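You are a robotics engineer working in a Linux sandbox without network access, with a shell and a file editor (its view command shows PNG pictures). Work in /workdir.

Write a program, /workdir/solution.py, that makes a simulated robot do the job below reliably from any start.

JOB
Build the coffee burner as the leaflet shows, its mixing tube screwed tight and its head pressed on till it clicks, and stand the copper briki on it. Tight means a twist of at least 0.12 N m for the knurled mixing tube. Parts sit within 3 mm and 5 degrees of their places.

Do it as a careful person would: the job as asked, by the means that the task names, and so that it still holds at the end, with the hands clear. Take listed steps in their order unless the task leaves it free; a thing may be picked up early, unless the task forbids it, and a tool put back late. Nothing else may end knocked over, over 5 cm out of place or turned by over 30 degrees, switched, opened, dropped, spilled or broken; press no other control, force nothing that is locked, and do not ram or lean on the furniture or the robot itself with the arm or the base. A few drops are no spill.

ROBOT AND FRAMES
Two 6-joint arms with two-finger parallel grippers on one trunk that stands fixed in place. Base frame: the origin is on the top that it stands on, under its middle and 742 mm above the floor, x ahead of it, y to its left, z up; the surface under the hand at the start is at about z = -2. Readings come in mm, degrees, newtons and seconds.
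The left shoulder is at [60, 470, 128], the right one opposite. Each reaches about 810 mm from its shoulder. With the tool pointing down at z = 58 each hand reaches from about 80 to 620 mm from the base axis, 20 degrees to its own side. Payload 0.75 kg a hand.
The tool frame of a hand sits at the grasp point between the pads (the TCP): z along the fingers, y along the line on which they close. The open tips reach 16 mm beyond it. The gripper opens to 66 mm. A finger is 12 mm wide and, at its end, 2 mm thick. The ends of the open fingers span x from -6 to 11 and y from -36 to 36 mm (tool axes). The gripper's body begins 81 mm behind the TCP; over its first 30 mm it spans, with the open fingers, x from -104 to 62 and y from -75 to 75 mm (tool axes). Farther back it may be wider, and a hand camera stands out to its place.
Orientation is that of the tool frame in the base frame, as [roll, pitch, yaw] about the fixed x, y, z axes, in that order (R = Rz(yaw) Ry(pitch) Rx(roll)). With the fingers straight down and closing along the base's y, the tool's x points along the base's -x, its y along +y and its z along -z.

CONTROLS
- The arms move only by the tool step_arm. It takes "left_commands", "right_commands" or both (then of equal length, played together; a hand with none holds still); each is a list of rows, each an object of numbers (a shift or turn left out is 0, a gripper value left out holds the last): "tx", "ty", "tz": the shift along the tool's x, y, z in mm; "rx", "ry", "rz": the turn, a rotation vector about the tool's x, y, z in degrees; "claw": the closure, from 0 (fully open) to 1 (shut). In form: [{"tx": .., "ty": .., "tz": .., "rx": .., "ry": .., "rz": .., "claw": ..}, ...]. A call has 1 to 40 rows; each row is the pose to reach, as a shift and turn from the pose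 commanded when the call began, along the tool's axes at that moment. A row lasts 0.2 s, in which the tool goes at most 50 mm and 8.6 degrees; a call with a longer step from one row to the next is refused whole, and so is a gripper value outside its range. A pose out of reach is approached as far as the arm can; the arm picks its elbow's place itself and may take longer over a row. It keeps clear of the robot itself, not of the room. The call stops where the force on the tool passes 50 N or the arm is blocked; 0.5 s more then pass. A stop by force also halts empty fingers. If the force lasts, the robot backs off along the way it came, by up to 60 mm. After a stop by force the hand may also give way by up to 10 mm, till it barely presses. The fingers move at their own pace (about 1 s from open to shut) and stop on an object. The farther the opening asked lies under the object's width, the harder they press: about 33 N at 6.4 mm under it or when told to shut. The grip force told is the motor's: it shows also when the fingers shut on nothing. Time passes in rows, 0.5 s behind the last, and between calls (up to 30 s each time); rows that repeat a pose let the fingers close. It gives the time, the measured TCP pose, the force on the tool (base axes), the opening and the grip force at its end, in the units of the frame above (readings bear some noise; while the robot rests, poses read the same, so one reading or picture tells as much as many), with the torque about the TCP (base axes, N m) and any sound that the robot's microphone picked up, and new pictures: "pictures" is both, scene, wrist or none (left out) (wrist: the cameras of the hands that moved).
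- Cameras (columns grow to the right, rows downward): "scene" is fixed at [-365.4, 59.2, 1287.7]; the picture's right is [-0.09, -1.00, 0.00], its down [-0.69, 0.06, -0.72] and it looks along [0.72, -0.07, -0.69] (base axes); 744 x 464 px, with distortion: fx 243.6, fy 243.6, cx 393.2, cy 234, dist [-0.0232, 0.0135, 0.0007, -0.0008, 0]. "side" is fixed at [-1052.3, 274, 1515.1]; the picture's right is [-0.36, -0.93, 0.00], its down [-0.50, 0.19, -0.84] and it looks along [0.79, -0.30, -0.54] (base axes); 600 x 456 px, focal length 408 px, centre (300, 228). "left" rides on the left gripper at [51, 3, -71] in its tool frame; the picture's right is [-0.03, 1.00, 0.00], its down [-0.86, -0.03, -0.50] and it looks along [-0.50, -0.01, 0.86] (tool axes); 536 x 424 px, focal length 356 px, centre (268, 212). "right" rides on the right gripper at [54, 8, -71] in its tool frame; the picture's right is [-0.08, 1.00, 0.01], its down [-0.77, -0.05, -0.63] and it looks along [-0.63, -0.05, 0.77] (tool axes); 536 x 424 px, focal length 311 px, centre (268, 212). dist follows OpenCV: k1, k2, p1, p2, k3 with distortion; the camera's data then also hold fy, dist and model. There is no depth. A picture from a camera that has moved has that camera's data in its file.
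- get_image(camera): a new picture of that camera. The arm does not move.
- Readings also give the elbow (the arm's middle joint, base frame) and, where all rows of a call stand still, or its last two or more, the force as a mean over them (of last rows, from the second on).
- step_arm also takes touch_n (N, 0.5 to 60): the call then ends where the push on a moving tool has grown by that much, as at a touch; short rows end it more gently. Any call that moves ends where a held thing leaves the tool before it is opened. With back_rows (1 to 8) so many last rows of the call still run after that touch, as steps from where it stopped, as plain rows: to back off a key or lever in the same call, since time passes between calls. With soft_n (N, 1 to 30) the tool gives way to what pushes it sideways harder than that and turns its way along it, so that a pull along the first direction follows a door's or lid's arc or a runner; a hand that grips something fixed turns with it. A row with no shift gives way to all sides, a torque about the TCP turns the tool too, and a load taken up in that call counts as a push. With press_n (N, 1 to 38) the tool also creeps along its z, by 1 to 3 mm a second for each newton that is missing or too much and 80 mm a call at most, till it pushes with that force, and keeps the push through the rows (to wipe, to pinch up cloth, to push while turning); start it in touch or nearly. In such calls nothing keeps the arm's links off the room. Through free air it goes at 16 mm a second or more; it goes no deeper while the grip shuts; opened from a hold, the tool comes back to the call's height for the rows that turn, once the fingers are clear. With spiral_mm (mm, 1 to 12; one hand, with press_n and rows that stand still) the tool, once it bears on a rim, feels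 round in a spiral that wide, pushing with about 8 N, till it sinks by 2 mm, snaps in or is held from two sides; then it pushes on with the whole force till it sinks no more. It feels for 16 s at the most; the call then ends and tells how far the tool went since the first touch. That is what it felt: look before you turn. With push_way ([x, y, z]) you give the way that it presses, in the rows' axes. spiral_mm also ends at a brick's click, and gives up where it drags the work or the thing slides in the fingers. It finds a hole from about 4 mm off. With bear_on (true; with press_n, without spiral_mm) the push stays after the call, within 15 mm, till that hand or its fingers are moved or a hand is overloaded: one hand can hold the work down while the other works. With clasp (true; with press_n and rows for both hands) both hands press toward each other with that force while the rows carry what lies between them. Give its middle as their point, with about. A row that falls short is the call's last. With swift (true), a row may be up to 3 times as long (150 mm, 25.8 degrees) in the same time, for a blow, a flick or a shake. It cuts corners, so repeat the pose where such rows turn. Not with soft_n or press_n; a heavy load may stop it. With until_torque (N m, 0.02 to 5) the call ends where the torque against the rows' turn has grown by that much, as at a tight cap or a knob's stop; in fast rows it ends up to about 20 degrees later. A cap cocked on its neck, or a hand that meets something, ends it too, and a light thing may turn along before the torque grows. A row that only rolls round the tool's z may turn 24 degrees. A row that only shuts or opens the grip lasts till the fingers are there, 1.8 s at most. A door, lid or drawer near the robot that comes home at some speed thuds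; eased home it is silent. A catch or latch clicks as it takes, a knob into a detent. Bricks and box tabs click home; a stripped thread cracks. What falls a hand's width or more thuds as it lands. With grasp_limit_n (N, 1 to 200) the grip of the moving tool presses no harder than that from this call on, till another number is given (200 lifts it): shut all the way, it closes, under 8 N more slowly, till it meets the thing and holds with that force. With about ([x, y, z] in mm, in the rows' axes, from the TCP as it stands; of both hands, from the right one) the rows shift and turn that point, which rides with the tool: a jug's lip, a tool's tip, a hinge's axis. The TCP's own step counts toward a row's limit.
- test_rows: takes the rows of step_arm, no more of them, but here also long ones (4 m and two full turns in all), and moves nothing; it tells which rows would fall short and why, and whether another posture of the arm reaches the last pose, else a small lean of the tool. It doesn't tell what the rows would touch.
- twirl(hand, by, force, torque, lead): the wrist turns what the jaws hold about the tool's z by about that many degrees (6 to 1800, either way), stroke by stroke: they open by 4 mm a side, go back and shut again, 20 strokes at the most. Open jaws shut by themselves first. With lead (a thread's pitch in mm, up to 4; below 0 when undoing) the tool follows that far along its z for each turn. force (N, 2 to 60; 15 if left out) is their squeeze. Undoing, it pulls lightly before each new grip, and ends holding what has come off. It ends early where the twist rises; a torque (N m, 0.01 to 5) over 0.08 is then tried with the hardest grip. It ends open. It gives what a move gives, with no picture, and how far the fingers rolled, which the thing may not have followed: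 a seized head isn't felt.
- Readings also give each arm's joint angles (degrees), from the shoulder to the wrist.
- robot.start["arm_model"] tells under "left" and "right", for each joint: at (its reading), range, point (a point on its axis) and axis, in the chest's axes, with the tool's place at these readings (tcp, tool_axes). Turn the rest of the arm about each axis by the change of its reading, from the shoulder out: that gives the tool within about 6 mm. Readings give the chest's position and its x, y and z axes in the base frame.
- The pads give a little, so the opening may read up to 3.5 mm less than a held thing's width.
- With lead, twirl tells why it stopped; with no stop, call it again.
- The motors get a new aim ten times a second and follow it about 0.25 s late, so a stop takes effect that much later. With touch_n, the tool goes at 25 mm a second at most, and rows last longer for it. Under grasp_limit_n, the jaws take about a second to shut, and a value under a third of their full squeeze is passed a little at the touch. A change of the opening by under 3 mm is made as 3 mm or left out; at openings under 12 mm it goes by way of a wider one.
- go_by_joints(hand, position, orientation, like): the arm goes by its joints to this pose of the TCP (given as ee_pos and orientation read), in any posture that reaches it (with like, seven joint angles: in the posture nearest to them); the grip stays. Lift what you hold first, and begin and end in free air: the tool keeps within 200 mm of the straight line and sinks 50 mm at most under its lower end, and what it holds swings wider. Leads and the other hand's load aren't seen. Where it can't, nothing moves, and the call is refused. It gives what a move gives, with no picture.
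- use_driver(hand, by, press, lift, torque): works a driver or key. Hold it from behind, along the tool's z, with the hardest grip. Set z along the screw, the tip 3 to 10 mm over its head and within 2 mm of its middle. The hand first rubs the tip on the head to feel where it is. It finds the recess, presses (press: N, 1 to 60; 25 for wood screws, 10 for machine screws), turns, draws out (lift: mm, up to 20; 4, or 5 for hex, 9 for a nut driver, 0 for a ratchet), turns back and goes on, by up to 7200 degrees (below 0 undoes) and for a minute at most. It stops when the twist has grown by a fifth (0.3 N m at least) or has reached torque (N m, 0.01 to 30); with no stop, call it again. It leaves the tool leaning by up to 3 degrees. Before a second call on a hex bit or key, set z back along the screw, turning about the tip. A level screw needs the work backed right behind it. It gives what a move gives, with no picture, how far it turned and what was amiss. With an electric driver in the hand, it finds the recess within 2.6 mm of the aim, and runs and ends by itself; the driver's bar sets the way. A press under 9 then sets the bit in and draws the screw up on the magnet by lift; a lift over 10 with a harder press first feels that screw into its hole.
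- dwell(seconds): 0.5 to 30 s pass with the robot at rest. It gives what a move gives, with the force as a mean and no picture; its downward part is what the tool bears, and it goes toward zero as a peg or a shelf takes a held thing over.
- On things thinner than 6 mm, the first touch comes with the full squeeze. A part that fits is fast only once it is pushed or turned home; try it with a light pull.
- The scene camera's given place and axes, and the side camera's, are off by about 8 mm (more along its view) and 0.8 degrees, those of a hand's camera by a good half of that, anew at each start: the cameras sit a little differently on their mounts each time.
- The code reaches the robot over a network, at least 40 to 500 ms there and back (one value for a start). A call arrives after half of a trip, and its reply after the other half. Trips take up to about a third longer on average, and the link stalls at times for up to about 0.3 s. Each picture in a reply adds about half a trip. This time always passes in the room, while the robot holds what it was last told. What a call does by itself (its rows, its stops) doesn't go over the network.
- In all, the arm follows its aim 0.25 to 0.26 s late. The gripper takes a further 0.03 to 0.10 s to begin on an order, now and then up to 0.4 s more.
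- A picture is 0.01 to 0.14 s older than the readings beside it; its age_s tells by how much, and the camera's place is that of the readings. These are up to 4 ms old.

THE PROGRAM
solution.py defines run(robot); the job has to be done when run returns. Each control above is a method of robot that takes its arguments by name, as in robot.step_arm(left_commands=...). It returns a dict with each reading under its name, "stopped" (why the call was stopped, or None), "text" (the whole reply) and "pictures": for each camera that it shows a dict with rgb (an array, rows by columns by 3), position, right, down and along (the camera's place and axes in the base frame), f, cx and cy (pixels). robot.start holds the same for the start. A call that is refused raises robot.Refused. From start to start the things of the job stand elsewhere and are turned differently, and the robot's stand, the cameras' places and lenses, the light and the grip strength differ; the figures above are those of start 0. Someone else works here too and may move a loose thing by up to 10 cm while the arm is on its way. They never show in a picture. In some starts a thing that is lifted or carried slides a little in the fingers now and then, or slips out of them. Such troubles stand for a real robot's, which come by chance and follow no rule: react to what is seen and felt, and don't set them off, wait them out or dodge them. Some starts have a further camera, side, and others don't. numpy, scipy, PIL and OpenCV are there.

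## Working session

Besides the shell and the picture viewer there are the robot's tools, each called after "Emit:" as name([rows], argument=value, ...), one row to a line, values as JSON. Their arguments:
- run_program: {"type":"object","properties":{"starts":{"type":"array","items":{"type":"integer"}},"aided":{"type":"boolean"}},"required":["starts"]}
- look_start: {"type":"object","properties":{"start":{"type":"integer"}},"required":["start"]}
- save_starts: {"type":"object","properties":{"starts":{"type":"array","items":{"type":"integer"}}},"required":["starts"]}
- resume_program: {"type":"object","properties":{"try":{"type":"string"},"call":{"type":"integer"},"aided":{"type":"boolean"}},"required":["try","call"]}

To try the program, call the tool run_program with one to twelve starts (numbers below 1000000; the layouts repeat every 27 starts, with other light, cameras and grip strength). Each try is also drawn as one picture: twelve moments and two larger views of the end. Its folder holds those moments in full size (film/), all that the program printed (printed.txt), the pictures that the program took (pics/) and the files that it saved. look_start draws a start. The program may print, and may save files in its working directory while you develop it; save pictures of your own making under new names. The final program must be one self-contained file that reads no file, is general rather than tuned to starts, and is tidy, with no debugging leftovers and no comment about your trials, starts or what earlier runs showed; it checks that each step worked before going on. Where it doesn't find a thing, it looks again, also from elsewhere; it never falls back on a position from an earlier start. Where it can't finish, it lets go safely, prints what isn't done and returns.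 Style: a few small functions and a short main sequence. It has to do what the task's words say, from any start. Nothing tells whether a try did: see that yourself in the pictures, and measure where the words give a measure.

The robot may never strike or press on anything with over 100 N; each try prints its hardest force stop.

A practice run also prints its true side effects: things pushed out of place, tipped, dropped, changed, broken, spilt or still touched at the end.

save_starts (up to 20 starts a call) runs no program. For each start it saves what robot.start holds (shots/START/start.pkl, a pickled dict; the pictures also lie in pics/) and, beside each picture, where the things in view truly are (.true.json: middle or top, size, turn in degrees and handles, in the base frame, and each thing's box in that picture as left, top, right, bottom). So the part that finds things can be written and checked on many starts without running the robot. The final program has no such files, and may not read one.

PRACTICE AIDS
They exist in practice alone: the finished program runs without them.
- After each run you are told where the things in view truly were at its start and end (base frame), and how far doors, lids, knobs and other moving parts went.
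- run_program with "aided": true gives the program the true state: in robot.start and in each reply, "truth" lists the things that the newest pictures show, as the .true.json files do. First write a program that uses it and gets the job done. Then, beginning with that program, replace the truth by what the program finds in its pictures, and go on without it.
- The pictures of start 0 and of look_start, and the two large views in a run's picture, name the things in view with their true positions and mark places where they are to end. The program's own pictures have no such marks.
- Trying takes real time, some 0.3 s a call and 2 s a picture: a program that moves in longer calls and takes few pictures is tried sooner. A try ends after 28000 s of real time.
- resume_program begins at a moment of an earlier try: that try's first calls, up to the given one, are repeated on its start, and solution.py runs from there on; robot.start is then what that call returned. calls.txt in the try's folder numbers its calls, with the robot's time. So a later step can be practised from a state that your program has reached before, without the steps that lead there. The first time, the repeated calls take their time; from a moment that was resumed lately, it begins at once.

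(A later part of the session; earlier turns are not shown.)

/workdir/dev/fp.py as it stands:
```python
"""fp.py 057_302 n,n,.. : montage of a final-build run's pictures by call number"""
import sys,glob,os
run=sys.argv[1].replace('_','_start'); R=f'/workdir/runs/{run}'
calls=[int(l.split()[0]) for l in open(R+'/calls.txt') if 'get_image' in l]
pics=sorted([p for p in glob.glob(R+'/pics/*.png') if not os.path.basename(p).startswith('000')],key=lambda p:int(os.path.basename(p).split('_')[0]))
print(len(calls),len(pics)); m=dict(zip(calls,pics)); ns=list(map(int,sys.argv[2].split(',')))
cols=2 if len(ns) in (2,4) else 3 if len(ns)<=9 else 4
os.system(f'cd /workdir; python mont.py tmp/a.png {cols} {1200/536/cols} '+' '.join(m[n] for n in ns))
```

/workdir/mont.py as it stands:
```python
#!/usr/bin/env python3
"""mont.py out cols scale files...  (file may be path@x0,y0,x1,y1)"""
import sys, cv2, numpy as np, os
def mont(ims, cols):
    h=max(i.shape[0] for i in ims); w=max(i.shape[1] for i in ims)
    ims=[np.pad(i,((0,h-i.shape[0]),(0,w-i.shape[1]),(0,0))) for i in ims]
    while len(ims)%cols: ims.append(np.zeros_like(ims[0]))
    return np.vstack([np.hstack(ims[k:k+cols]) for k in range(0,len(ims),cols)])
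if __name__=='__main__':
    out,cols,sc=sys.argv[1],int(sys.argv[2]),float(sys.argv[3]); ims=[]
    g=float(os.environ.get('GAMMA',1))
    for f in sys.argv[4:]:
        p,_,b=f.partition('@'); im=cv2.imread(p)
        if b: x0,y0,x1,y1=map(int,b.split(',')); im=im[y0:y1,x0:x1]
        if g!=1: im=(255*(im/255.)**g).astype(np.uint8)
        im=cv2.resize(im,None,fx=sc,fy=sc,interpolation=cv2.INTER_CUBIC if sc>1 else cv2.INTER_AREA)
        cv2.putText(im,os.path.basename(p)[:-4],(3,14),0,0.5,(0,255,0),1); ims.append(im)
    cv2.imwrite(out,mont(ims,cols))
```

Emit:
run_program(starts=[365,366,367,368,369,370,371,372])

```text
start 365: the program ran to its end; ended at 1084 s after 692 calls; force stops 0; side effects: none; picture: runs/069_start365/film.png
truly, at the start (base frame, mm): burner body middle [290.0, -8.0, 49.0], turned -73.0 degrees; flame cap middle [261.0, 146.0, -2.0], turned 153.0 degrees; pot rest middle [51.0, -240.0, 32.0], turned -38.0 degrees; pot rest middle [73.0, -211.0, 32.0], turned -38.0 degrees; pot rest middle [96.0, -182.0, 32.0], turned -38.0 degrees; pot rest middle [118.0, -153.0, 32.0], turned -38.0 degrees; copper briki middle [242.0, -218.0, 36.0], turned 81.0 degrees; knurled mixing tube middle [27.0, 231.0, 3.0], turned 73.0 degrees; burner head middle [136.0, 53.0, -1.0], turned 14.0 degrees; cappuccino cup middle [568.0, 471.0, 26.0], turned -141.0 degrees; pot rest rack middle [96.0, -205.0, 3.0], turned -38.0 degrees; ouzo glass middle [604.0, -477.0, 44.0], turned -21.0 degrees
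truly, at the end (base frame, mm): burner body middle [289.0, -9.0, 49.0], turned -75.0 degrees; flame cap middle [289.0, -9.0, 135.0], turned 49.0 degrees; pot rest middle [281.0, 25.0, 120.0], turned 105.0 degrees; pot rest middle [255.0, -17.0, 120.0], turned -165.0 degrees; pot rest middle [298.0, -43.0, 120.0], turned -75.0 degrees; copper briki middle [300.0, -48.0, 199.0], turned -75.0 degrees; knurled mixing tube middle [289.0, -9.0, 106.0], turned -106.0 degrees; burner head middle [289.0, -9.0, 126.0], turned 0.0 degrees; pot rest rack middle [96.0, -210.0, 3.0], turned -38.0 degrees
The burner is built and the briki is on it.

start 366: the program ran to its end; ended at 1212 s after 746 calls; force stops 0; side effects: none; picture: runs/069_start366/film.png
truly, at the start (base frame, mm): burner body middle [178.0, -80.0, 51.0], turned 45.0 degrees; flame cap middle [-27.0, 216.0, 3.0], turned 117.0 degrees; pot rest middle [148.0, -231.0, 35.0], turned -117.0 degrees; pot rest middle [179.0, -247.0, 35.0], turned -117.0 degrees; pot rest middle [210.0, -263.0, 35.0], turned -117.0 degrees; pot rest middle [241.0, -279.0, 35.0], turned -117.0 degrees; copper briki middle [213.0, -432.0, 39.0], turned -129.0 degrees; knurled mixing tube middle [199.0, 86.0, 7.0], turned 162.0 degrees; burner head middle [14.0, 129.0, 4.0], turned -177.0 degrees; ouzo glass middle [433.0, -594.0, 51.0], turned -13.0 degrees; cappuccino cup middle [548.0, 396.0, 31.0], turned -92.0 degrees; leaflet middle [442.0, -189.0, 128.0], turned -100.0 degrees; wine jug middle [597.0, 683.0, 54.0], turned -47.0 degrees; pot rest rack middle [188.0, -267.0, 7.0], turned -117.0 degrees
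truly, at the end (base frame, mm): burner body middle [176.0, -83.0, 51.0], turned 29.0 degrees; flame cap middle [177.0, -82.0, 133.0], turned -81.0 degrees; pot rest middle [205.0, -67.0, 119.0], turned 29.0 degrees; pot rest middle [192.0, -112.0, 119.0], turned -61.0 degrees; pot rest middle [146.0, -98.0, 119.0], turned -151.0 degrees; pot rest middle [161.0, -53.0, 119.0], turned 119.0 degrees; copper briki middle [210.0, -65.0, 194.0], turned 29.0 degrees; knurled mixing tube middle [176.0, -83.0, 106.0], turned -127.0 degrees; burner head middle [176.0, -83.0, 125.0], turned -59.0 degrees; ouzo glass middle [433.0, -594.0, 51.0], turned -13.0 degrees; pot rest rack middle [187.0, -270.0, 7.0], turned -118.0 degrees; leaflet middle [442.0, -189.0, 128.0], turned -100.0 degrees; cappuccino cup middle [548.0, 396.0, 31.0], turned -92.0 degrees
The burner is built and the briki is on it.

start 367: the program ran to its end; ended at 1282 s after 709 calls; force stops 0; side effects: none; picture: runs/069_start367/film.png
truly, at the start (base frame, mm): burner body middle [297.0, 37.0, 53.0], turned -48.0 degrees; flame cap middle [143.0, -2.0, -1.0], turned 93.0 degrees; pot rest middle [379.0, -212.0, 34.0], turned 101.0 degrees; pot rest middle [340.0, -220.0, 34.0], turned 101.0 degrees; pot rest middle [302.0, -228.0, 34.0], turned 101.0 degrees; pot rest middle [264.0, -235.0, 34.0], turned 101.0 degrees; copper briki middle [259.0, -80.0, 39.0], turned 0.0 degrees; knurled mixing tube middle [85.0, 306.0, 4.0], turned -1.0 degrees; burner head middle [159.0, 73.0, 0.0], turned -96.0 degrees; leaflet middle [515.0, 56.0, 123.0], turned -94.0 degrees; pot rest rack middle [318.0, -208.0, 3.0], turned 101.0 degrees
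truly, at the end (base frame, mm): burner body middle [295.0, 40.0, 53.0], turned -48.0 degrees; flame cap middle [295.0, 40.0, 143.0], turned 106.0 degrees; pot rest middle [322.0, 65.0, 128.0], turned 42.0 degrees; pot rest middle [271.0, 68.0, 128.0], turned 132.0 degrees; pot rest middle [266.0, 16.0, 128.0], turned -137.0 degrees; pot rest middle [320.0, 14.0, 128.0], turned -48.0 degrees; copper briki middle [325.0, 8.0, 211.0], turned -47.0 degrees; knurled mixing tube middle [295.0, 40.0, 113.0], turned 46.0 degrees; burner head middle [295.0, 40.0, 134.0], turned -8.0 degrees; pot rest rack middle [316.0, -210.0, 3.0], turned 101.0 degrees
Mishap: the briki is not seen where it should be
The burner is built and the briki is on it.

start 368: the program ran to its end; ended at 1229 s after 793 calls; force stops 0; side effects: none; picture: runs/069_start368/film.png
truly, at the start (base frame, mm): burner body middle [223.0, 36.0, 48.0], turned 31.0 degrees; flame cap middle [-12.0, 243.0, -3.0], turned -148.0 degrees; pot rest middle [163.0, -293.0, 30.0], turned -127.0 degrees; pot rest middle [193.0, -315.0, 30.0], turned -127.0 degrees; pot rest middle [222.0, -337.0, 30.0], turned -127.0 degrees; pot rest middle [251.0, -359.0, 30.0], turned -127.0 degrees; copper briki middle [132.0, -177.0, 35.0], turned 178.0 degrees; knurled mixing tube middle [121.0, 228.0, 2.0], turned 89.0 degrees; burner head middle [196.0, 404.0, -2.0], turned 95.0 degrees; leaflet middle [465.0, 52.0, 131.0], turned -90.0 degrees; pot rest rack middle [198.0, -337.0, 1.0], turned -127.0 degrees; ouzo glass middle [619.0, -444.0, 40.0], turned -100.0 degrees
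truly, at the end (base frame, mm): burner body middle [220.0, 41.0, 48.0], turned 28.0 degrees; flame cap middle [220.0, 41.0, 133.0], turned 1.0 degrees; pot rest middle [189.0, 25.0, 118.0], turned -152.0 degrees; pot rest middle [237.0, 11.0, 118.0], turned -62.0 degrees; pot rest middle [204.0, 72.0, 118.0], turned 118.0 degrees; copper briki middle [256.0, 60.0, 197.0], turned 28.0 degrees; knurled mixing tube middle [220.0, 41.0, 105.0], turned -171.0 degrees; burner head middle [220.0, 41.0, 125.0], turned -177.0 degrees; pot rest rack middle [195.0, -340.0, 1.0], turned -127.0 degrees; cappuccino cup middle [440.0, 591.0, 23.0], turned -142.0 degrees
Mishap: the head is not seen where it should be
The burner is built and the briki is on it.

start 369: the program ran to its end; ended at 1087 s after 618 calls; force stops 0; side effects: none; picture: runs/069_start369/film.png
truly, at the start (base frame, mm): burner body middle [243.0, 49.0, 54.0], turned 102.0 degrees; flame cap middle [214.0, 232.0, 4.0], turned -116.0 degrees; pot rest middle [198.0, -95.0, 37.0], turned -77.0 degrees; pot rest middle [233.0, -87.0, 37.0], turned -77.0 degrees; pot rest middle [269.0, -79.0, 37.0], turned -77.0 degrees; pot rest middle [304.0, -71.0, 37.0], turned -77.0 degrees; copper briki middle [193.0, -254.0, 42.0], turned 13.0 degrees; knurled mixing tube middle [125.0, 130.0, 9.0], turned 98.0 degrees; burner head middle [61.0, 293.0, 5.0], turned -109.0 degrees; leaflet middle [491.0, 72.0, 135.0], turned -88.0 degrees; pot rest rack middle [254.0, -97.0, 8.0], turned -77.0 degrees; ouzo glass middle [494.0, -407.0, 50.0], turned -103.0 degrees
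truly, at the end (base frame, mm): burner body middle [242.0, 50.0, 54.0], turned 102.0 degrees; flame cap middle [243.0, 51.0, 139.0], turned 91.0 degrees; pot rest middle [235.0, 84.0, 125.0], turned 102.0 degrees; pot rest middle [278.0, 57.0, 125.0], turned 13.0 degrees; pot rest middle [207.0, 42.0, 125.0], turned -168.0 degrees; pot rest middle [251.0, 15.0, 125.0], turned -78.0 degrees; copper briki middle [235.0, 90.0, 203.0], turned 102.0 degrees; knurled mixing tube middle [242.0, 50.0, 111.0], turned 132.0 degrees; burner head middle [242.0, 50.0, 131.0], turned 158.0 degrees; ouzo glass middle [494.0, -407.0, 50.0], turned -103.0 degrees; cappuccino cup middle [525.0, 578.0, 32.0], turned -137.0 degrees
The burner is built and the briki is on it.

start 370: the program ran to its end; ended at 1369 s after 789 calls; force stops 0; side effects: none; picture: runs/069_start370/film.png
truly, at the start (base frame, mm): burner body middle [207.0, 38.0, 47.0], turned 109.0 degrees; flame cap middle [35.0, 98.0, -3.0], turned 148.0 degrees; pot rest middle [2.0, -93.0, 30.0], turned -96.0 degrees; pot rest middle [38.0, -97.0, 30.0], turned -96.0 degrees; pot rest middle [74.0, -101.0, 30.0], turned -96.0 degrees; pot rest middle [110.0, -105.0, 30.0], turned -96.0 degrees; copper briki middle [145.0, -316.0, 35.0], turned 9.0 degrees; knurled mixing tube middle [230.0, -129.0, 2.0], turned 100.0 degrees; burner head middle [154.0, 271.0, -1.0], turned 43.0 degrees; leaflet middle [395.0, 94.0, 133.0], turned -82.0 degrees; pot rest rack middle [55.0, -114.0, 2.0], turned -96.0 degrees
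truly, at the end (base frame, mm): burner body middle [203.0, 41.0, 47.0], turned 105.0 degrees; flame cap middle [204.0, 41.0, 131.0], turned 27.0 degrees; pot rest middle [169.0, 32.0, 117.0], turned -165.0 degrees; pot rest middle [194.0, 75.0, 117.0], turned 105.0 degrees; pot rest middle [213.0, 7.0, 117.0], turned -75.0 degrees; pot rest middle [237.0, 49.0, 117.0], turned 15.0 degrees; copper briki middle [191.0, 80.0, 195.0], turned 105.0 degrees; knurled mixing tube middle [203.0, 41.0, 103.0], turned -138.0 degrees; burner head middle [203.0, 41.0, 123.0], turned -76.0 degrees; cappuccino cup middle [370.0, 543.0, 27.0], turned -70.0 degrees
The burner is built and the briki is on it.

start 371: the program ran to its end; ended at 1382 s after 745 calls; force stops 0; side effects: none; picture: runs/069_start371/film.png
truly, at the start (base frame, mm): burner body middle [167.0, 124.0, 51.0], turned 127.0 degrees; flame cap middle [221.0, -16.0, 1.0], turned -27.0 degrees; pot rest middle [28.0, -252.0, 34.0], turned -61.0 degrees; pot rest middle [60.0, -235.0, 34.0], turned -61.0 degrees; pot rest middle [92.0, -217.0, 34.0], turned -61.0 degrees; pot rest middle [124.0, -200.0, 34.0], turned -61.0 degrees; copper briki middle [31.0, -113.0, 38.0], turned -176.0 degrees; knurled mixing tube middle [58.0, 233.0, 6.0], turned -144.0 degrees; burner head middle [25.0, 322.0, 2.0], turned -115.0 degrees; leaflet middle [437.0, -12.0, 127.0], turned -89.0 degrees; pot rest rack middle [83.0, -239.0, 5.0], turned -61.0 degrees
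truly, at the end (base frame, mm): burner body middle [168.0, 124.0, 51.0], turned 127.0 degrees; flame cap middle [167.0, 124.0, 135.0], turned -18.0 degrees; pot rest middle [148.0, 152.0, 121.0], turned 127.0 degrees; pot rest middle [141.0, 102.0, 121.0], turned -143.0 degrees; pot rest middle [189.0, 97.0, 121.0], turned -53.0 degrees; pot rest middle [196.0, 143.0, 121.0], turned 37.0 degrees; copper briki middle [143.0, 155.0, 198.0], turned 127.0 degrees; knurled mixing tube middle [168.0, 124.0, 107.0], turned 106.0 degrees; burner head middle [168.0, 124.0, 127.0], turned 12.0 degrees; cappuccino cup middle [327.0, 515.0, 30.0], turned -71.0 degrees; pot rest rack middle [81.0, -241.0, 5.0], turned -61.0 degrees
The burner is built and the briki is on it.

start 372: the program ran to its end; ended at 1228 s after 711 calls; force stops 0; side effects: none; picture: runs/069_start372/film.png
truly, at the start (base frame, mm): burner body middle [159.0, 9.0, 51.0], turned -82.0 degrees; flame cap middle [260.0, 188.0, 2.0], turned -73.0 degrees; pot rest middle [226.0, -288.0, 34.0], turned -118.0 degrees; pot rest middle [257.0, -304.0, 34.0], turned -118.0 degrees; pot rest middle [288.0, -321.0, 34.0], turned -118.0 degrees; pot rest middle [319.0, -337.0, 34.0], turned -118.0 degrees; copper briki middle [96.0, -149.0, 39.0], turned -164.0 degrees; knurled mixing tube middle [9.0, 80.0, 7.0], turned 156.0 degrees; burner head middle [89.0, 259.0, 4.0], turned 117.0 degrees; pot rest rack middle [266.0, -325.0, 7.0], turned -118.0 degrees; cappuccino cup middle [549.0, 586.0, 31.0], turned -49.0 degrees
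truly, at the end (base frame, mm): burner body middle [158.0, 12.0, 51.0], turned -84.0 degrees; flame cap middle [158.0, 13.0, 132.0], turned 20.0 degrees; pot rest middle [125.0, 10.0, 118.0], turned -174.0 degrees; pot rest middle [162.0, -21.0, 118.0], turned -84.0 degrees; pot rest middle [191.0, 15.0, 118.0], turned 6.0 degrees; pot rest middle [155.0, 45.0, 118.0], turned 96.0 degrees; copper briki middle [162.0, -26.0, 194.0], turned -84.0 degrees; knurled mixing tube middle [158.0, 12.0, 105.0], turned 63.0 degrees; burner head middle [158.0, 12.0, 124.0], turned -121.0 degrees; pot rest rack middle [264.0, -327.0, 7.0], turned -119.0 degrees; cappuccino cup middle [549.0, 586.0, 31.0], turned -49.0 degrees
Mishap: the cap is not seen where it should be
The burner is built and the briki is on it.
```

```bash
cd /workdir; cat dev/end.py; for s in 365 368; do grep get_image runs/069_start$s/calls.txt | tail -14 | awk '{printf "%s ",$1}'; echo; done
```

```text
"""end.py glob: end state against truth (aided runs)"""
import sys,glob,pickle,numpy as np
for r in sorted(sum([glob.glob(f'/workdir/runs/{g}') for g in sys.argv[1:]],[])):
    L=pickle.load(open(r+'/log.pkl','rb')); tr={}
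    for e in L:
        for t in e['r'].get('truth',[]): tr[t['name']]=t
    st=pickle.load(open(r+'/states.pkl','rb')); s=pickle.loads(st[max(st)]); 
    b,k=tr['burner body'],tr['copper briki']; a=np.radians(k['yaw']); d=np.array([np.cos(a),np.sin(a)]); n=np.array([-d[1],d[0]])
    off=np.array(k['centre'][:2])-b['centre'][:2]
    seat=s['things'][4]['seat']
    print(r[-3:],'size',round(s['size'],3),b['size'],k['size'],'along',round(off@d-(k['size'][0]-k['size'][1])/2,1),round(off@d/s['size'],1),'across',round(off@n,1),'yaw',k['yaw']-b['yaw'],'tilt',k['tilt'],'believed',None if seat is None else seat[:3,3].round(1),{x:k[x] for x in k if x not in('name','centre','yaw','tilt','size','box')})
585 602 604 606 609 619 629 632 635 652 655 658 687 689 
702 704 709 715 724 726 742 745 750 766 768 771 789 791 
```

View /workdir/runs/069_start365/film.png

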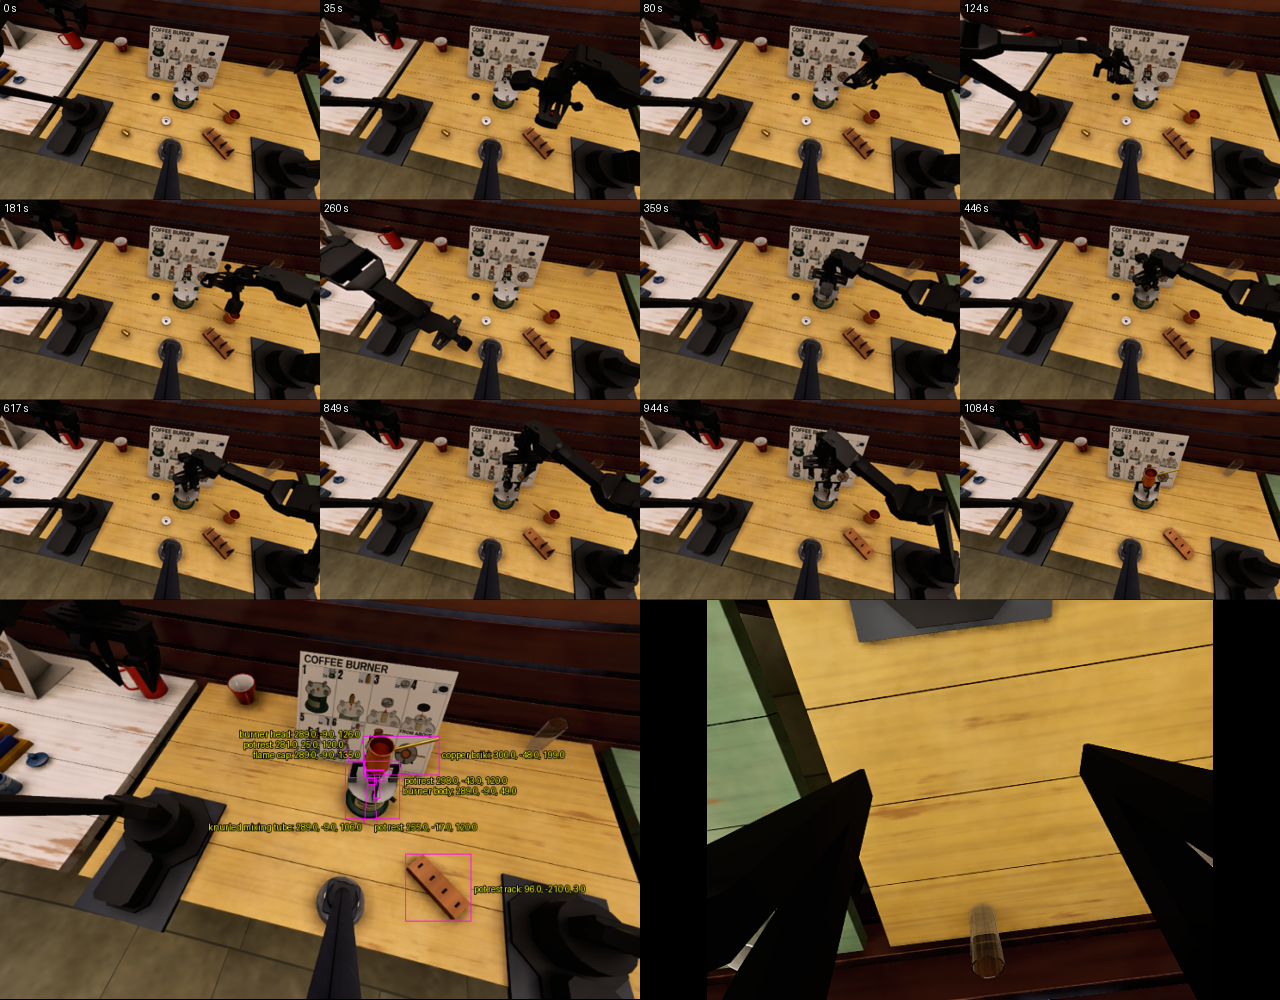

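```bash
cd /workdir && python dev/fp.py 069_365 687,689 && cp tmp/a.png tmp/b1.png && python dev/fp.py 069_368 789,791 && python -c "
import cv2,numpy as np
cv2.imwrite('tmp/a.png',np.vstack([cv2.imread('tmp/b1.png'),cv2.imread('tmp/a.png')]))"
```

```text
77 77
102 102
```

View /workdir/tmp/a.png

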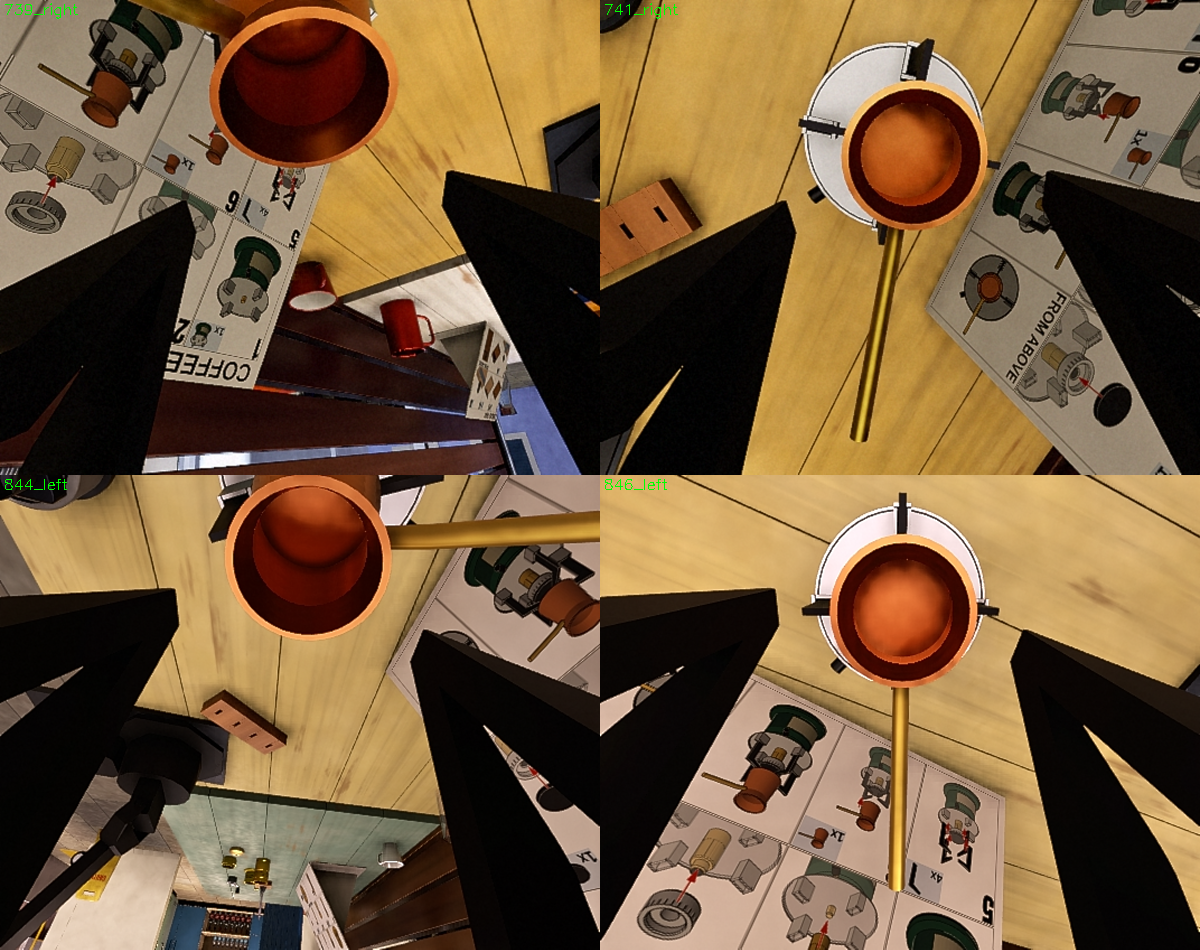

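```bash
cd /workdir && python dev/fp.py 069_368 702,704,724,726,742,745
```

```text
102 102
```

View /workdir/tmp/a.png

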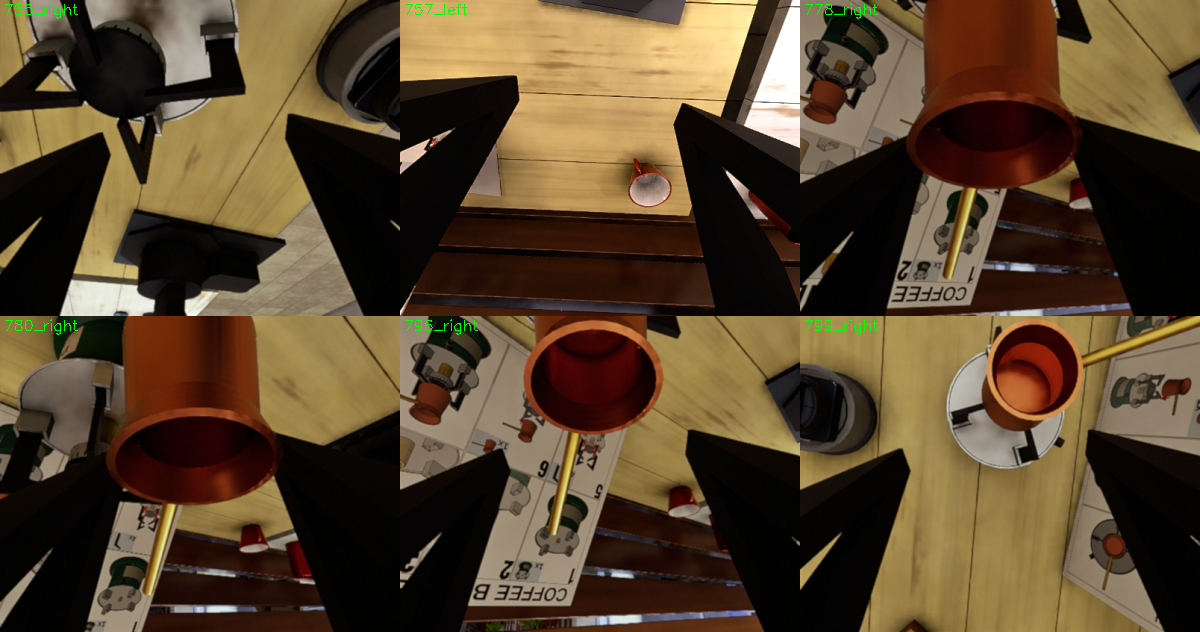

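Emit:
run_program(starts=[373,374,375,376,377,378,379,380])

```text
start 373: the program ran to its end; ended at 1345 s after 662 calls; force stops 0; side effects: none; picture: runs/070_start373/film.png
truly, at the start (base frame, mm): burner body middle [163.0, 2.0, 57.0], turned -112.0 degrees; flame cap middle [263.0, 230.0, 5.0], turned -105.0 degrees; pot rest middle [155.0, -160.0, 39.0], turned -80.0 degrees; pot rest middle [192.0, -153.0, 39.0], turned -80.0 degrees; pot rest middle [230.0, -147.0, 39.0], turned -80.0 degrees; pot rest middle [268.0, -140.0, 39.0], turned -80.0 degrees; copper briki middle [315.0, -347.0, 44.0], turned -138.0 degrees; knurled mixing tube middle [178.0, 105.0, 10.0], turned 58.0 degrees; burner head middle [126.0, 223.0, 6.0], turned -170.0 degrees; leaflet middle [443.0, 69.0, 130.0], turned -100.0 degrees; pot rest rack middle [214.0, -165.0, 9.0], turned -80.0 degrees; ouzo glass middle [579.0, -539.0, 49.0], turned -74.0 degrees
truly, at the end (base frame, mm): burner body middle [162.0, 4.0, 57.0], turned -113.0 degrees; flame cap middle [162.0, 4.0, 147.0], turned -142.0 degrees; pot rest middle [176.0, 37.0, 131.0], turned 67.0 degrees; pot rest middle [128.0, 18.0, 131.0], turned 158.0 degrees; pot rest middle [148.0, -30.0, 131.0], turned -113.0 degrees; pot rest middle [196.0, -9.0, 131.0], turned -23.0 degrees; copper briki middle [145.0, -35.0, 214.0], turned -113.0 degrees; knurled mixing tube middle [162.0, 4.0, 117.0], turned 4.0 degrees; burner head middle [162.0, 4.0, 138.0], turned 51.0 degrees; pot rest rack middle [212.0, -171.0, 9.0], turned -79.0 degrees
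The burner is built and the briki is on it.

start 374: the program ran to its end; ended at 1047 s after 580 calls; force stops 0; side effects: none; picture: runs/070_start374/film.png
truly, at the start (base frame, mm): burner body middle [215.0, -58.0, 48.0], turned -103.0 degrees; flame cap middle [-48.0, 111.0, -3.0], turned -34.0 degrees; pot rest middle [265.0, -265.0, 30.0], turned 121.0 degrees; pot rest middle [234.0, -284.0, 30.0], turned 121.0 degrees; pot rest middle [202.0, -303.0, 30.0], turned 121.0 degrees; pot rest middle [170.0, -322.0, 30.0], turned 121.0 degrees; copper briki middle [11.0, -144.0, 35.0], turned 171.0 degrees; knurled mixing tube middle [204.0, 70.0, 2.0], turned -3.0 degrees; burner head middle [196.0, 201.0, -2.0], turned 117.0 degrees; cappuccino cup middle [444.0, 463.0, 27.0], turned -123.0 degrees; pot rest rack middle [210.0, -281.0, 1.0], turned 121.0 degrees; ouzo glass middle [563.0, -498.0, 40.0], turned -92.0 degrees
truly, at the end (base frame, mm): burner body middle [205.0, -60.0, 48.0], turned -104.0 degrees; flame cap middle [205.0, -60.0, 134.0], turned -109.0 degrees; pot rest middle [241.0, -68.0, 120.0], turned -15.0 degrees; pot rest middle [214.0, -25.0, 120.0], turned 76.0 degrees; pot rest middle [170.0, -51.0, 120.0], turned 166.0 degrees; pot rest middle [196.0, -96.0, 120.0], turned -104.0 degrees; copper briki middle [195.0, -101.0, 200.0], turned -104.0 degrees; knurled mixing tube middle [205.0, -60.0, 106.0], turned -166.0 degrees; burner head middle [205.0, -60.0, 126.0], turned -138.0 degrees; pot rest rack middle [208.0, -282.0, 1.0], turned 120.0 degrees; cappuccino cup middle [444.0, 463.0, 27.0], turned -123.0 degrees; ouzo glass middle [563.0, -498.0, 40.0], turned -92.0 degrees
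The burner is built and the briki is on it.

start 375: the program ran to its end; ended at 1230 s after 718 calls; force stops 0; side effects: none; picture: runs/070_start375/film.png
truly, at the start (base frame, mm): burner body middle [146.0, 38.0, 45.0], turned -99.0 degrees; flame cap middle [275.0, 301.0, -4.0], turned -141.0 degrees; pot rest middle [147.0, -331.0, 28.0], turned 84.0 degrees; pot rest middle [112.0, -328.0, 28.0], turned 84.0 degrees; pot rest middle [77.0, -324.0, 28.0], turned 84.0 degrees; pot rest middle [42.0, -321.0, 28.0], turned 84.0 degrees; copper briki middle [121.0, -118.0, 33.0], turned 26.0 degrees; knurled mixing tube middle [241.0, 116.0, 1.0], turned -108.0 degrees; burner head middle [13.0, -130.0, -3.0], turned 163.0 degrees; cappuccino cup middle [619.0, 507.0, 24.0], turned -98.0 degrees; leaflet middle [356.0, -60.0, 128.0], turned -101.0 degrees; pot rest rack middle [96.0, -312.0, 0.0], turned 84.0 degrees; ouzo glass middle [470.0, -527.0, 41.0], turned -21.0 degrees; wine jug middle [677.0, 779.0, 48.0], turned -51.0 degrees
truly, at the end (base frame, mm): burner body middle [146.0, 39.0, 45.0], turned -100.0 degrees; flame cap middle [146.0, 39.0, 127.0], turned 73.0 degrees; pot rest middle [140.0, 6.0, 113.0], turned -100.0 degrees; pot rest middle [180.0, 34.0, 113.0], turned -10.0 degrees; pot rest middle [113.0, 46.0, 113.0], turned 170.0 degrees; pot rest middle [151.0, 72.0, 113.0], turned 80.0 degrees; copper briki middle [139.0, 0.0, 189.0], turned -99.0 degrees; knurled mixing tube middle [146.0, 39.0, 100.0], turned 135.0 degrees; burner head middle [146.0, 39.0, 119.0], turned -117.0 degrees; ouzo glass middle [470.0, -527.0, 41.0], turned -21.0 degrees; pot rest rack middle [95.0, -315.0, 0.0], turned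 85.0 degrees
The burner is built and the briki is on it.

start 376: the program ran to its end; ended at 1648 s after 968 calls; force stops 0; side effects: none; picture: runs/070_start376/film.png
truly, at the start (base frame, mm): burner body middle [187.0, 122.0, 55.0], turned -179.0 degrees; flame cap middle [318.0, -108.0, 4.0], turned -170.0 degrees; pot rest middle [133.0, -236.0, 37.0], turned -167.0 degrees; pot rest middle [141.0, -272.0, 37.0], turned -167.0 degrees; pot rest middle [150.0, -307.0, 37.0], turned -167.0 degrees; pot rest middle [158.0, -343.0, 37.0], turned -167.0 degrees; copper briki middle [103.0, -112.0, 42.0], turned -2.0 degrees; knurled mixing tube middle [119.0, 358.0, 8.0], turned -162.0 degrees; burner head middle [318.0, 315.0, 5.0], turned -82.0 degrees; leaflet middle [515.0, 32.0, 127.0], turned -97.0 degrees; pot rest rack middle [131.0, -293.0, 8.0], turned -167.0 degrees
truly, at the end (base frame, mm): burner body middle [186.0, 124.0, 55.0], turned 179.0 degrees; flame cap middle [186.0, 125.0, 141.0], turned 180.0 degrees; pot rest middle [187.0, 159.0, 126.0], turned 89.0 degrees; pot rest middle [151.0, 123.0, 126.0], turned 179.0 degrees; pot rest middle [221.0, 124.0, 126.0], turned -1.0 degrees; pot rest middle [186.0, 88.0, 126.0], turned -91.0 degrees; copper briki middle [146.0, 124.0, 205.0], turned -180.0 degrees; knurled mixing tube middle [186.0, 124.0, 112.0], turned -30.0 degrees; burner head middle [186.0, 124.0, 132.0], turned -126.0 degrees; ouzo glass middle [436.0, -563.0, 50.0], turned -54.0 degrees; pot rest rack middle [131.0, -294.0, 8.0], turned -167.0 degrees
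Mishap: the tube is not seen where it should be
Mishap: the rest is not seen where it should be
Mishap: the rest is not seen where it should be
The burner is built and the briki is on it.

start 377: the program ran to its end; ended at 1877 s after 1032 calls; force stops 0; side effects: none; picture: runs/070_start377/film.png
truly, at the start (base frame, mm): burner body middle [260.0, 89.0, 58.0], turned 48.0 degrees; flame cap middle [59.0, 319.0, 4.0], turned 123.0 degrees; pot rest middle [223.0, -72.0, 39.0], turned -94.0 degrees; pot rest middle [262.0, -74.0, 39.0], turned -94.0 degrees; pot rest middle [300.0, -77.0, 39.0], turned -94.0 degrees; pot rest middle [339.0, -79.0, 39.0], turned -94.0 degrees; copper briki middle [230.0, -277.0, 44.0], turned -52.0 degrees; knurled mixing tube middle [283.0, 257.0, 9.0], turned 152.0 degrees; burner head middle [186.0, 263.0, 6.0], turned -148.0 degrees; pot rest rack middle [280.0, -91.0, 9.0], turned -94.0 degrees; leaflet middle [529.0, 139.0, 123.0], turned -93.0 degrees
truly, at the end (base frame, mm): burner body middle [307.0, 136.0, 58.0], turned 49.0 degrees; flame cap middle [307.0, 137.0, 148.0], turned 53.0 degrees; pot rest middle [336.0, 111.0, 132.0], turned -41.0 degrees; pot rest middle [283.0, 109.0, 132.0], turned -131.0 degrees; pot rest middle [331.0, 164.0, 132.0], turned 49.0 degrees; pot rest middle [280.0, 160.0, 132.0], turned 139.0 degrees; copper briki middle [336.0, 169.0, 215.0], turned 48.0 degrees; knurled mixing tube middle [307.0, 136.0, 118.0], turned 177.0 degrees; burner head middle [307.0, 136.0, 139.0], turned 141.0 degrees; ouzo glass middle [531.0, -516.0, 54.0], turned -40.0 degrees; cappuccino cup middle [553.0, 561.0, 33.0], turned -90.0 degrees
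Mishap: the views of the body do not agree
Mishap: the rest does not go into its seat
Mishap: the rest is not seen where it should be
Mishap: the rest is not seen where it should be
Mishap: the rest is not seen where it should be
The burner is built and the briki is on it.

start 378: the program ran to its end; ended at 1203 s after 696 calls; force stops 0; side effects: none; picture: runs/070_start378/film.png
truly, at the start (base frame, mm): burner body middle [170.0, -102.0, 54.0], turned 7.0 degrees; flame cap middle [162.0, 67.0, 4.0], turned 47.0 degrees; pot rest middle [236.0, -480.0, 37.0], turned -16.0 degrees; pot rest middle [246.0, -445.0, 37.0], turned -16.0 degrees; pot rest middle [256.0, -410.0, 37.0], turned -16.0 degrees; pot rest middle [266.0, -375.0, 37.0], turned -16.0 degrees; copper briki middle [219.0, -239.0, 41.0], turned 60.0 degrees; knurled mixing tube middle [29.0, 266.0, 9.0], turned -158.0 degrees; burner head middle [66.0, 114.0, 5.0], turned 100.0 degrees; cappuccino cup middle [392.0, 437.0, 30.0], turned -64.0 degrees; pot rest rack middle [265.0, -431.0, 8.0], turned -16.0 degrees; ouzo glass middle [637.0, -566.0, 52.0], turned -71.0 degrees; wine jug middle [318.0, 773.0, 53.0], turned -26.0 degrees; leaflet middle [476.0, -108.0, 131.0], turned -64.0 degrees
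truly, at the end (base frame, mm): burner body middle [169.0, -102.0, 54.0], turned 7.0 degrees; flame cap middle [169.0, -102.0, 138.0], turned 40.0 degrees; pot rest middle [135.0, -105.0, 124.0], turned -173.0 degrees; pot rest middle [165.0, -68.0, 124.0], turned 97.0 degrees; pot rest middle [173.0, -137.0, 124.0], turned -83.0 degrees; copper briki middle [209.0, -97.0, 201.0], turned 7.0 degrees; knurled mixing tube middle [169.0, -102.0, 110.0], turned -117.0 degrees; burner head middle [169.0, -102.0, 130.0], turned -121.0 degrees; pot rest rack middle [264.0, -432.0, 8.0], turned -16.0 degrees; cappuccino cup middle [392.0, 437.0, 30.0], turned -64.0 degrees; wine jug middle [318.0, 773.0, 53.0], turned -26.0 degrees
Mishap: the fingers did not close on the head
Mishap: the head is not seen where it should be
The burner is built and the briki is on it.

start 379: the program ran to its end; ended at 1109 s after 625 calls; force stops 0; side effects: none; picture: runs/070_start379/film.png
truly, at the start (base frame, mm): burner body middle [143.0, -5.0, 50.0], turned 97.0 degrees; flame cap middle [316.0, 202.0, 2.0], turned -67.0 degrees; pot rest middle [79.0, -108.0, 33.0], turned -107.0 degrees; pot rest middle [112.0, -118.0, 33.0], turned -107.0 degrees; pot rest middle [145.0, -127.0, 33.0], turned -107.0 degrees; pot rest middle [178.0, -137.0, 33.0], turned -107.0 degrees; copper briki middle [198.0, -298.0, 38.0], turned -31.0 degrees; knurled mixing tube middle [228.0, 125.0, 7.0], turned 69.0 degrees; burner head middle [2.0, 144.0, 3.0], turned 170.0 degrees; cappuccino cup middle [473.0, 552.0, 29.0], turned -58.0 degrees; ouzo glass middle [609.0, -427.0, 52.0], turned -19.0 degrees; leaflet middle [470.0, -77.0, 124.0], turned -77.0 degrees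; pot rest rack middle [125.0, -136.0, 6.0], turned -107.0 degrees
truly, at the end (base frame, mm): burner body middle [153.0, -7.0, 50.0], turned 97.0 degrees; flame cap middle [153.0, -7.0, 130.0], turned -74.0 degrees; pot rest middle [149.0, 25.0, 116.0], turned 97.0 degrees; pot rest middle [186.0, -2.0, 116.0], turned 7.0 degrees; pot rest middle [157.0, -41.0, 116.0], turned -83.0 degrees; pot rest middle [120.0, -12.0, 116.0], turned -173.0 degrees; copper briki middle [148.0, 31.0, 190.0], turned 97.0 degrees; knurled mixing tube middle [153.0, -7.0, 103.0], turned 58.0 degrees; burner head middle [153.0, -7.0, 122.0], turned -156.0 degrees; cappuccino cup middle [473.0, 552.0, 29.0], turned -58.0 degrees
The burner is built and the briki is on it.

start 380: the program ran to its end; ended at 981 s after 576 calls; force stops 0; side effects: none; picture: runs/070_start380/film.png
truly, at the start (base frame, mm): burner body middle [158.0, 45.0, 52.0], turned -148.0 degrees; flame cap middle [303.0, 230.0, -1.0], turned -137.0 degrees; pot rest middle [120.0, -109.0, 34.0], turned -84.0 degrees; pot rest middle [158.0, -105.0, 34.0], turned -84.0 degrees; pot rest middle [197.0, -101.0, 34.0], turned -84.0 degrees; pot rest middle [235.0, -97.0, 34.0], turned -84.0 degrees; copper briki middle [333.0, -223.0, 39.0], turned -53.0 degrees; knurled mixing tube middle [311.0, 136.0, 4.0], turned 157.0 degrees; burner head middle [170.0, 237.0, 0.0], turned 54.0 degrees; pot rest rack middle [179.0, -118.0, 4.0], turned -84.0 degrees; leaflet middle [481.0, 150.0, 128.0], turned -93.0 degrees; ouzo glass middle [605.0, -409.0, 49.0], turned -67.0 degrees
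truly, at the end (base frame, mm): burner body middle [158.0, 47.0, 52.0], turned -151.0 degrees; flame cap middle [157.0, 47.0, 142.0], turned -168.0 degrees; pot rest middle [191.0, 64.0, 127.0], turned 29.0 degrees; pot rest middle [176.0, 15.0, 126.0], turned -61.0 degrees; pot rest middle [125.0, 30.0, 126.0], turned -151.0 degrees; pot rest middle [140.0, 80.0, 127.0], turned 120.0 degrees; copper briki middle [119.0, 27.0, 209.0], turned -151.0 degrees; knurled mixing tube middle [158.0, 47.0, 112.0], turned 172.0 degrees; burner head middle [158.0, 47.0, 133.0], turned 128.0 degrees; cappuccino cup middle [438.0, 653.0, 27.0], turned -118.0 degrees
The burner is built and the briki is on it.
```

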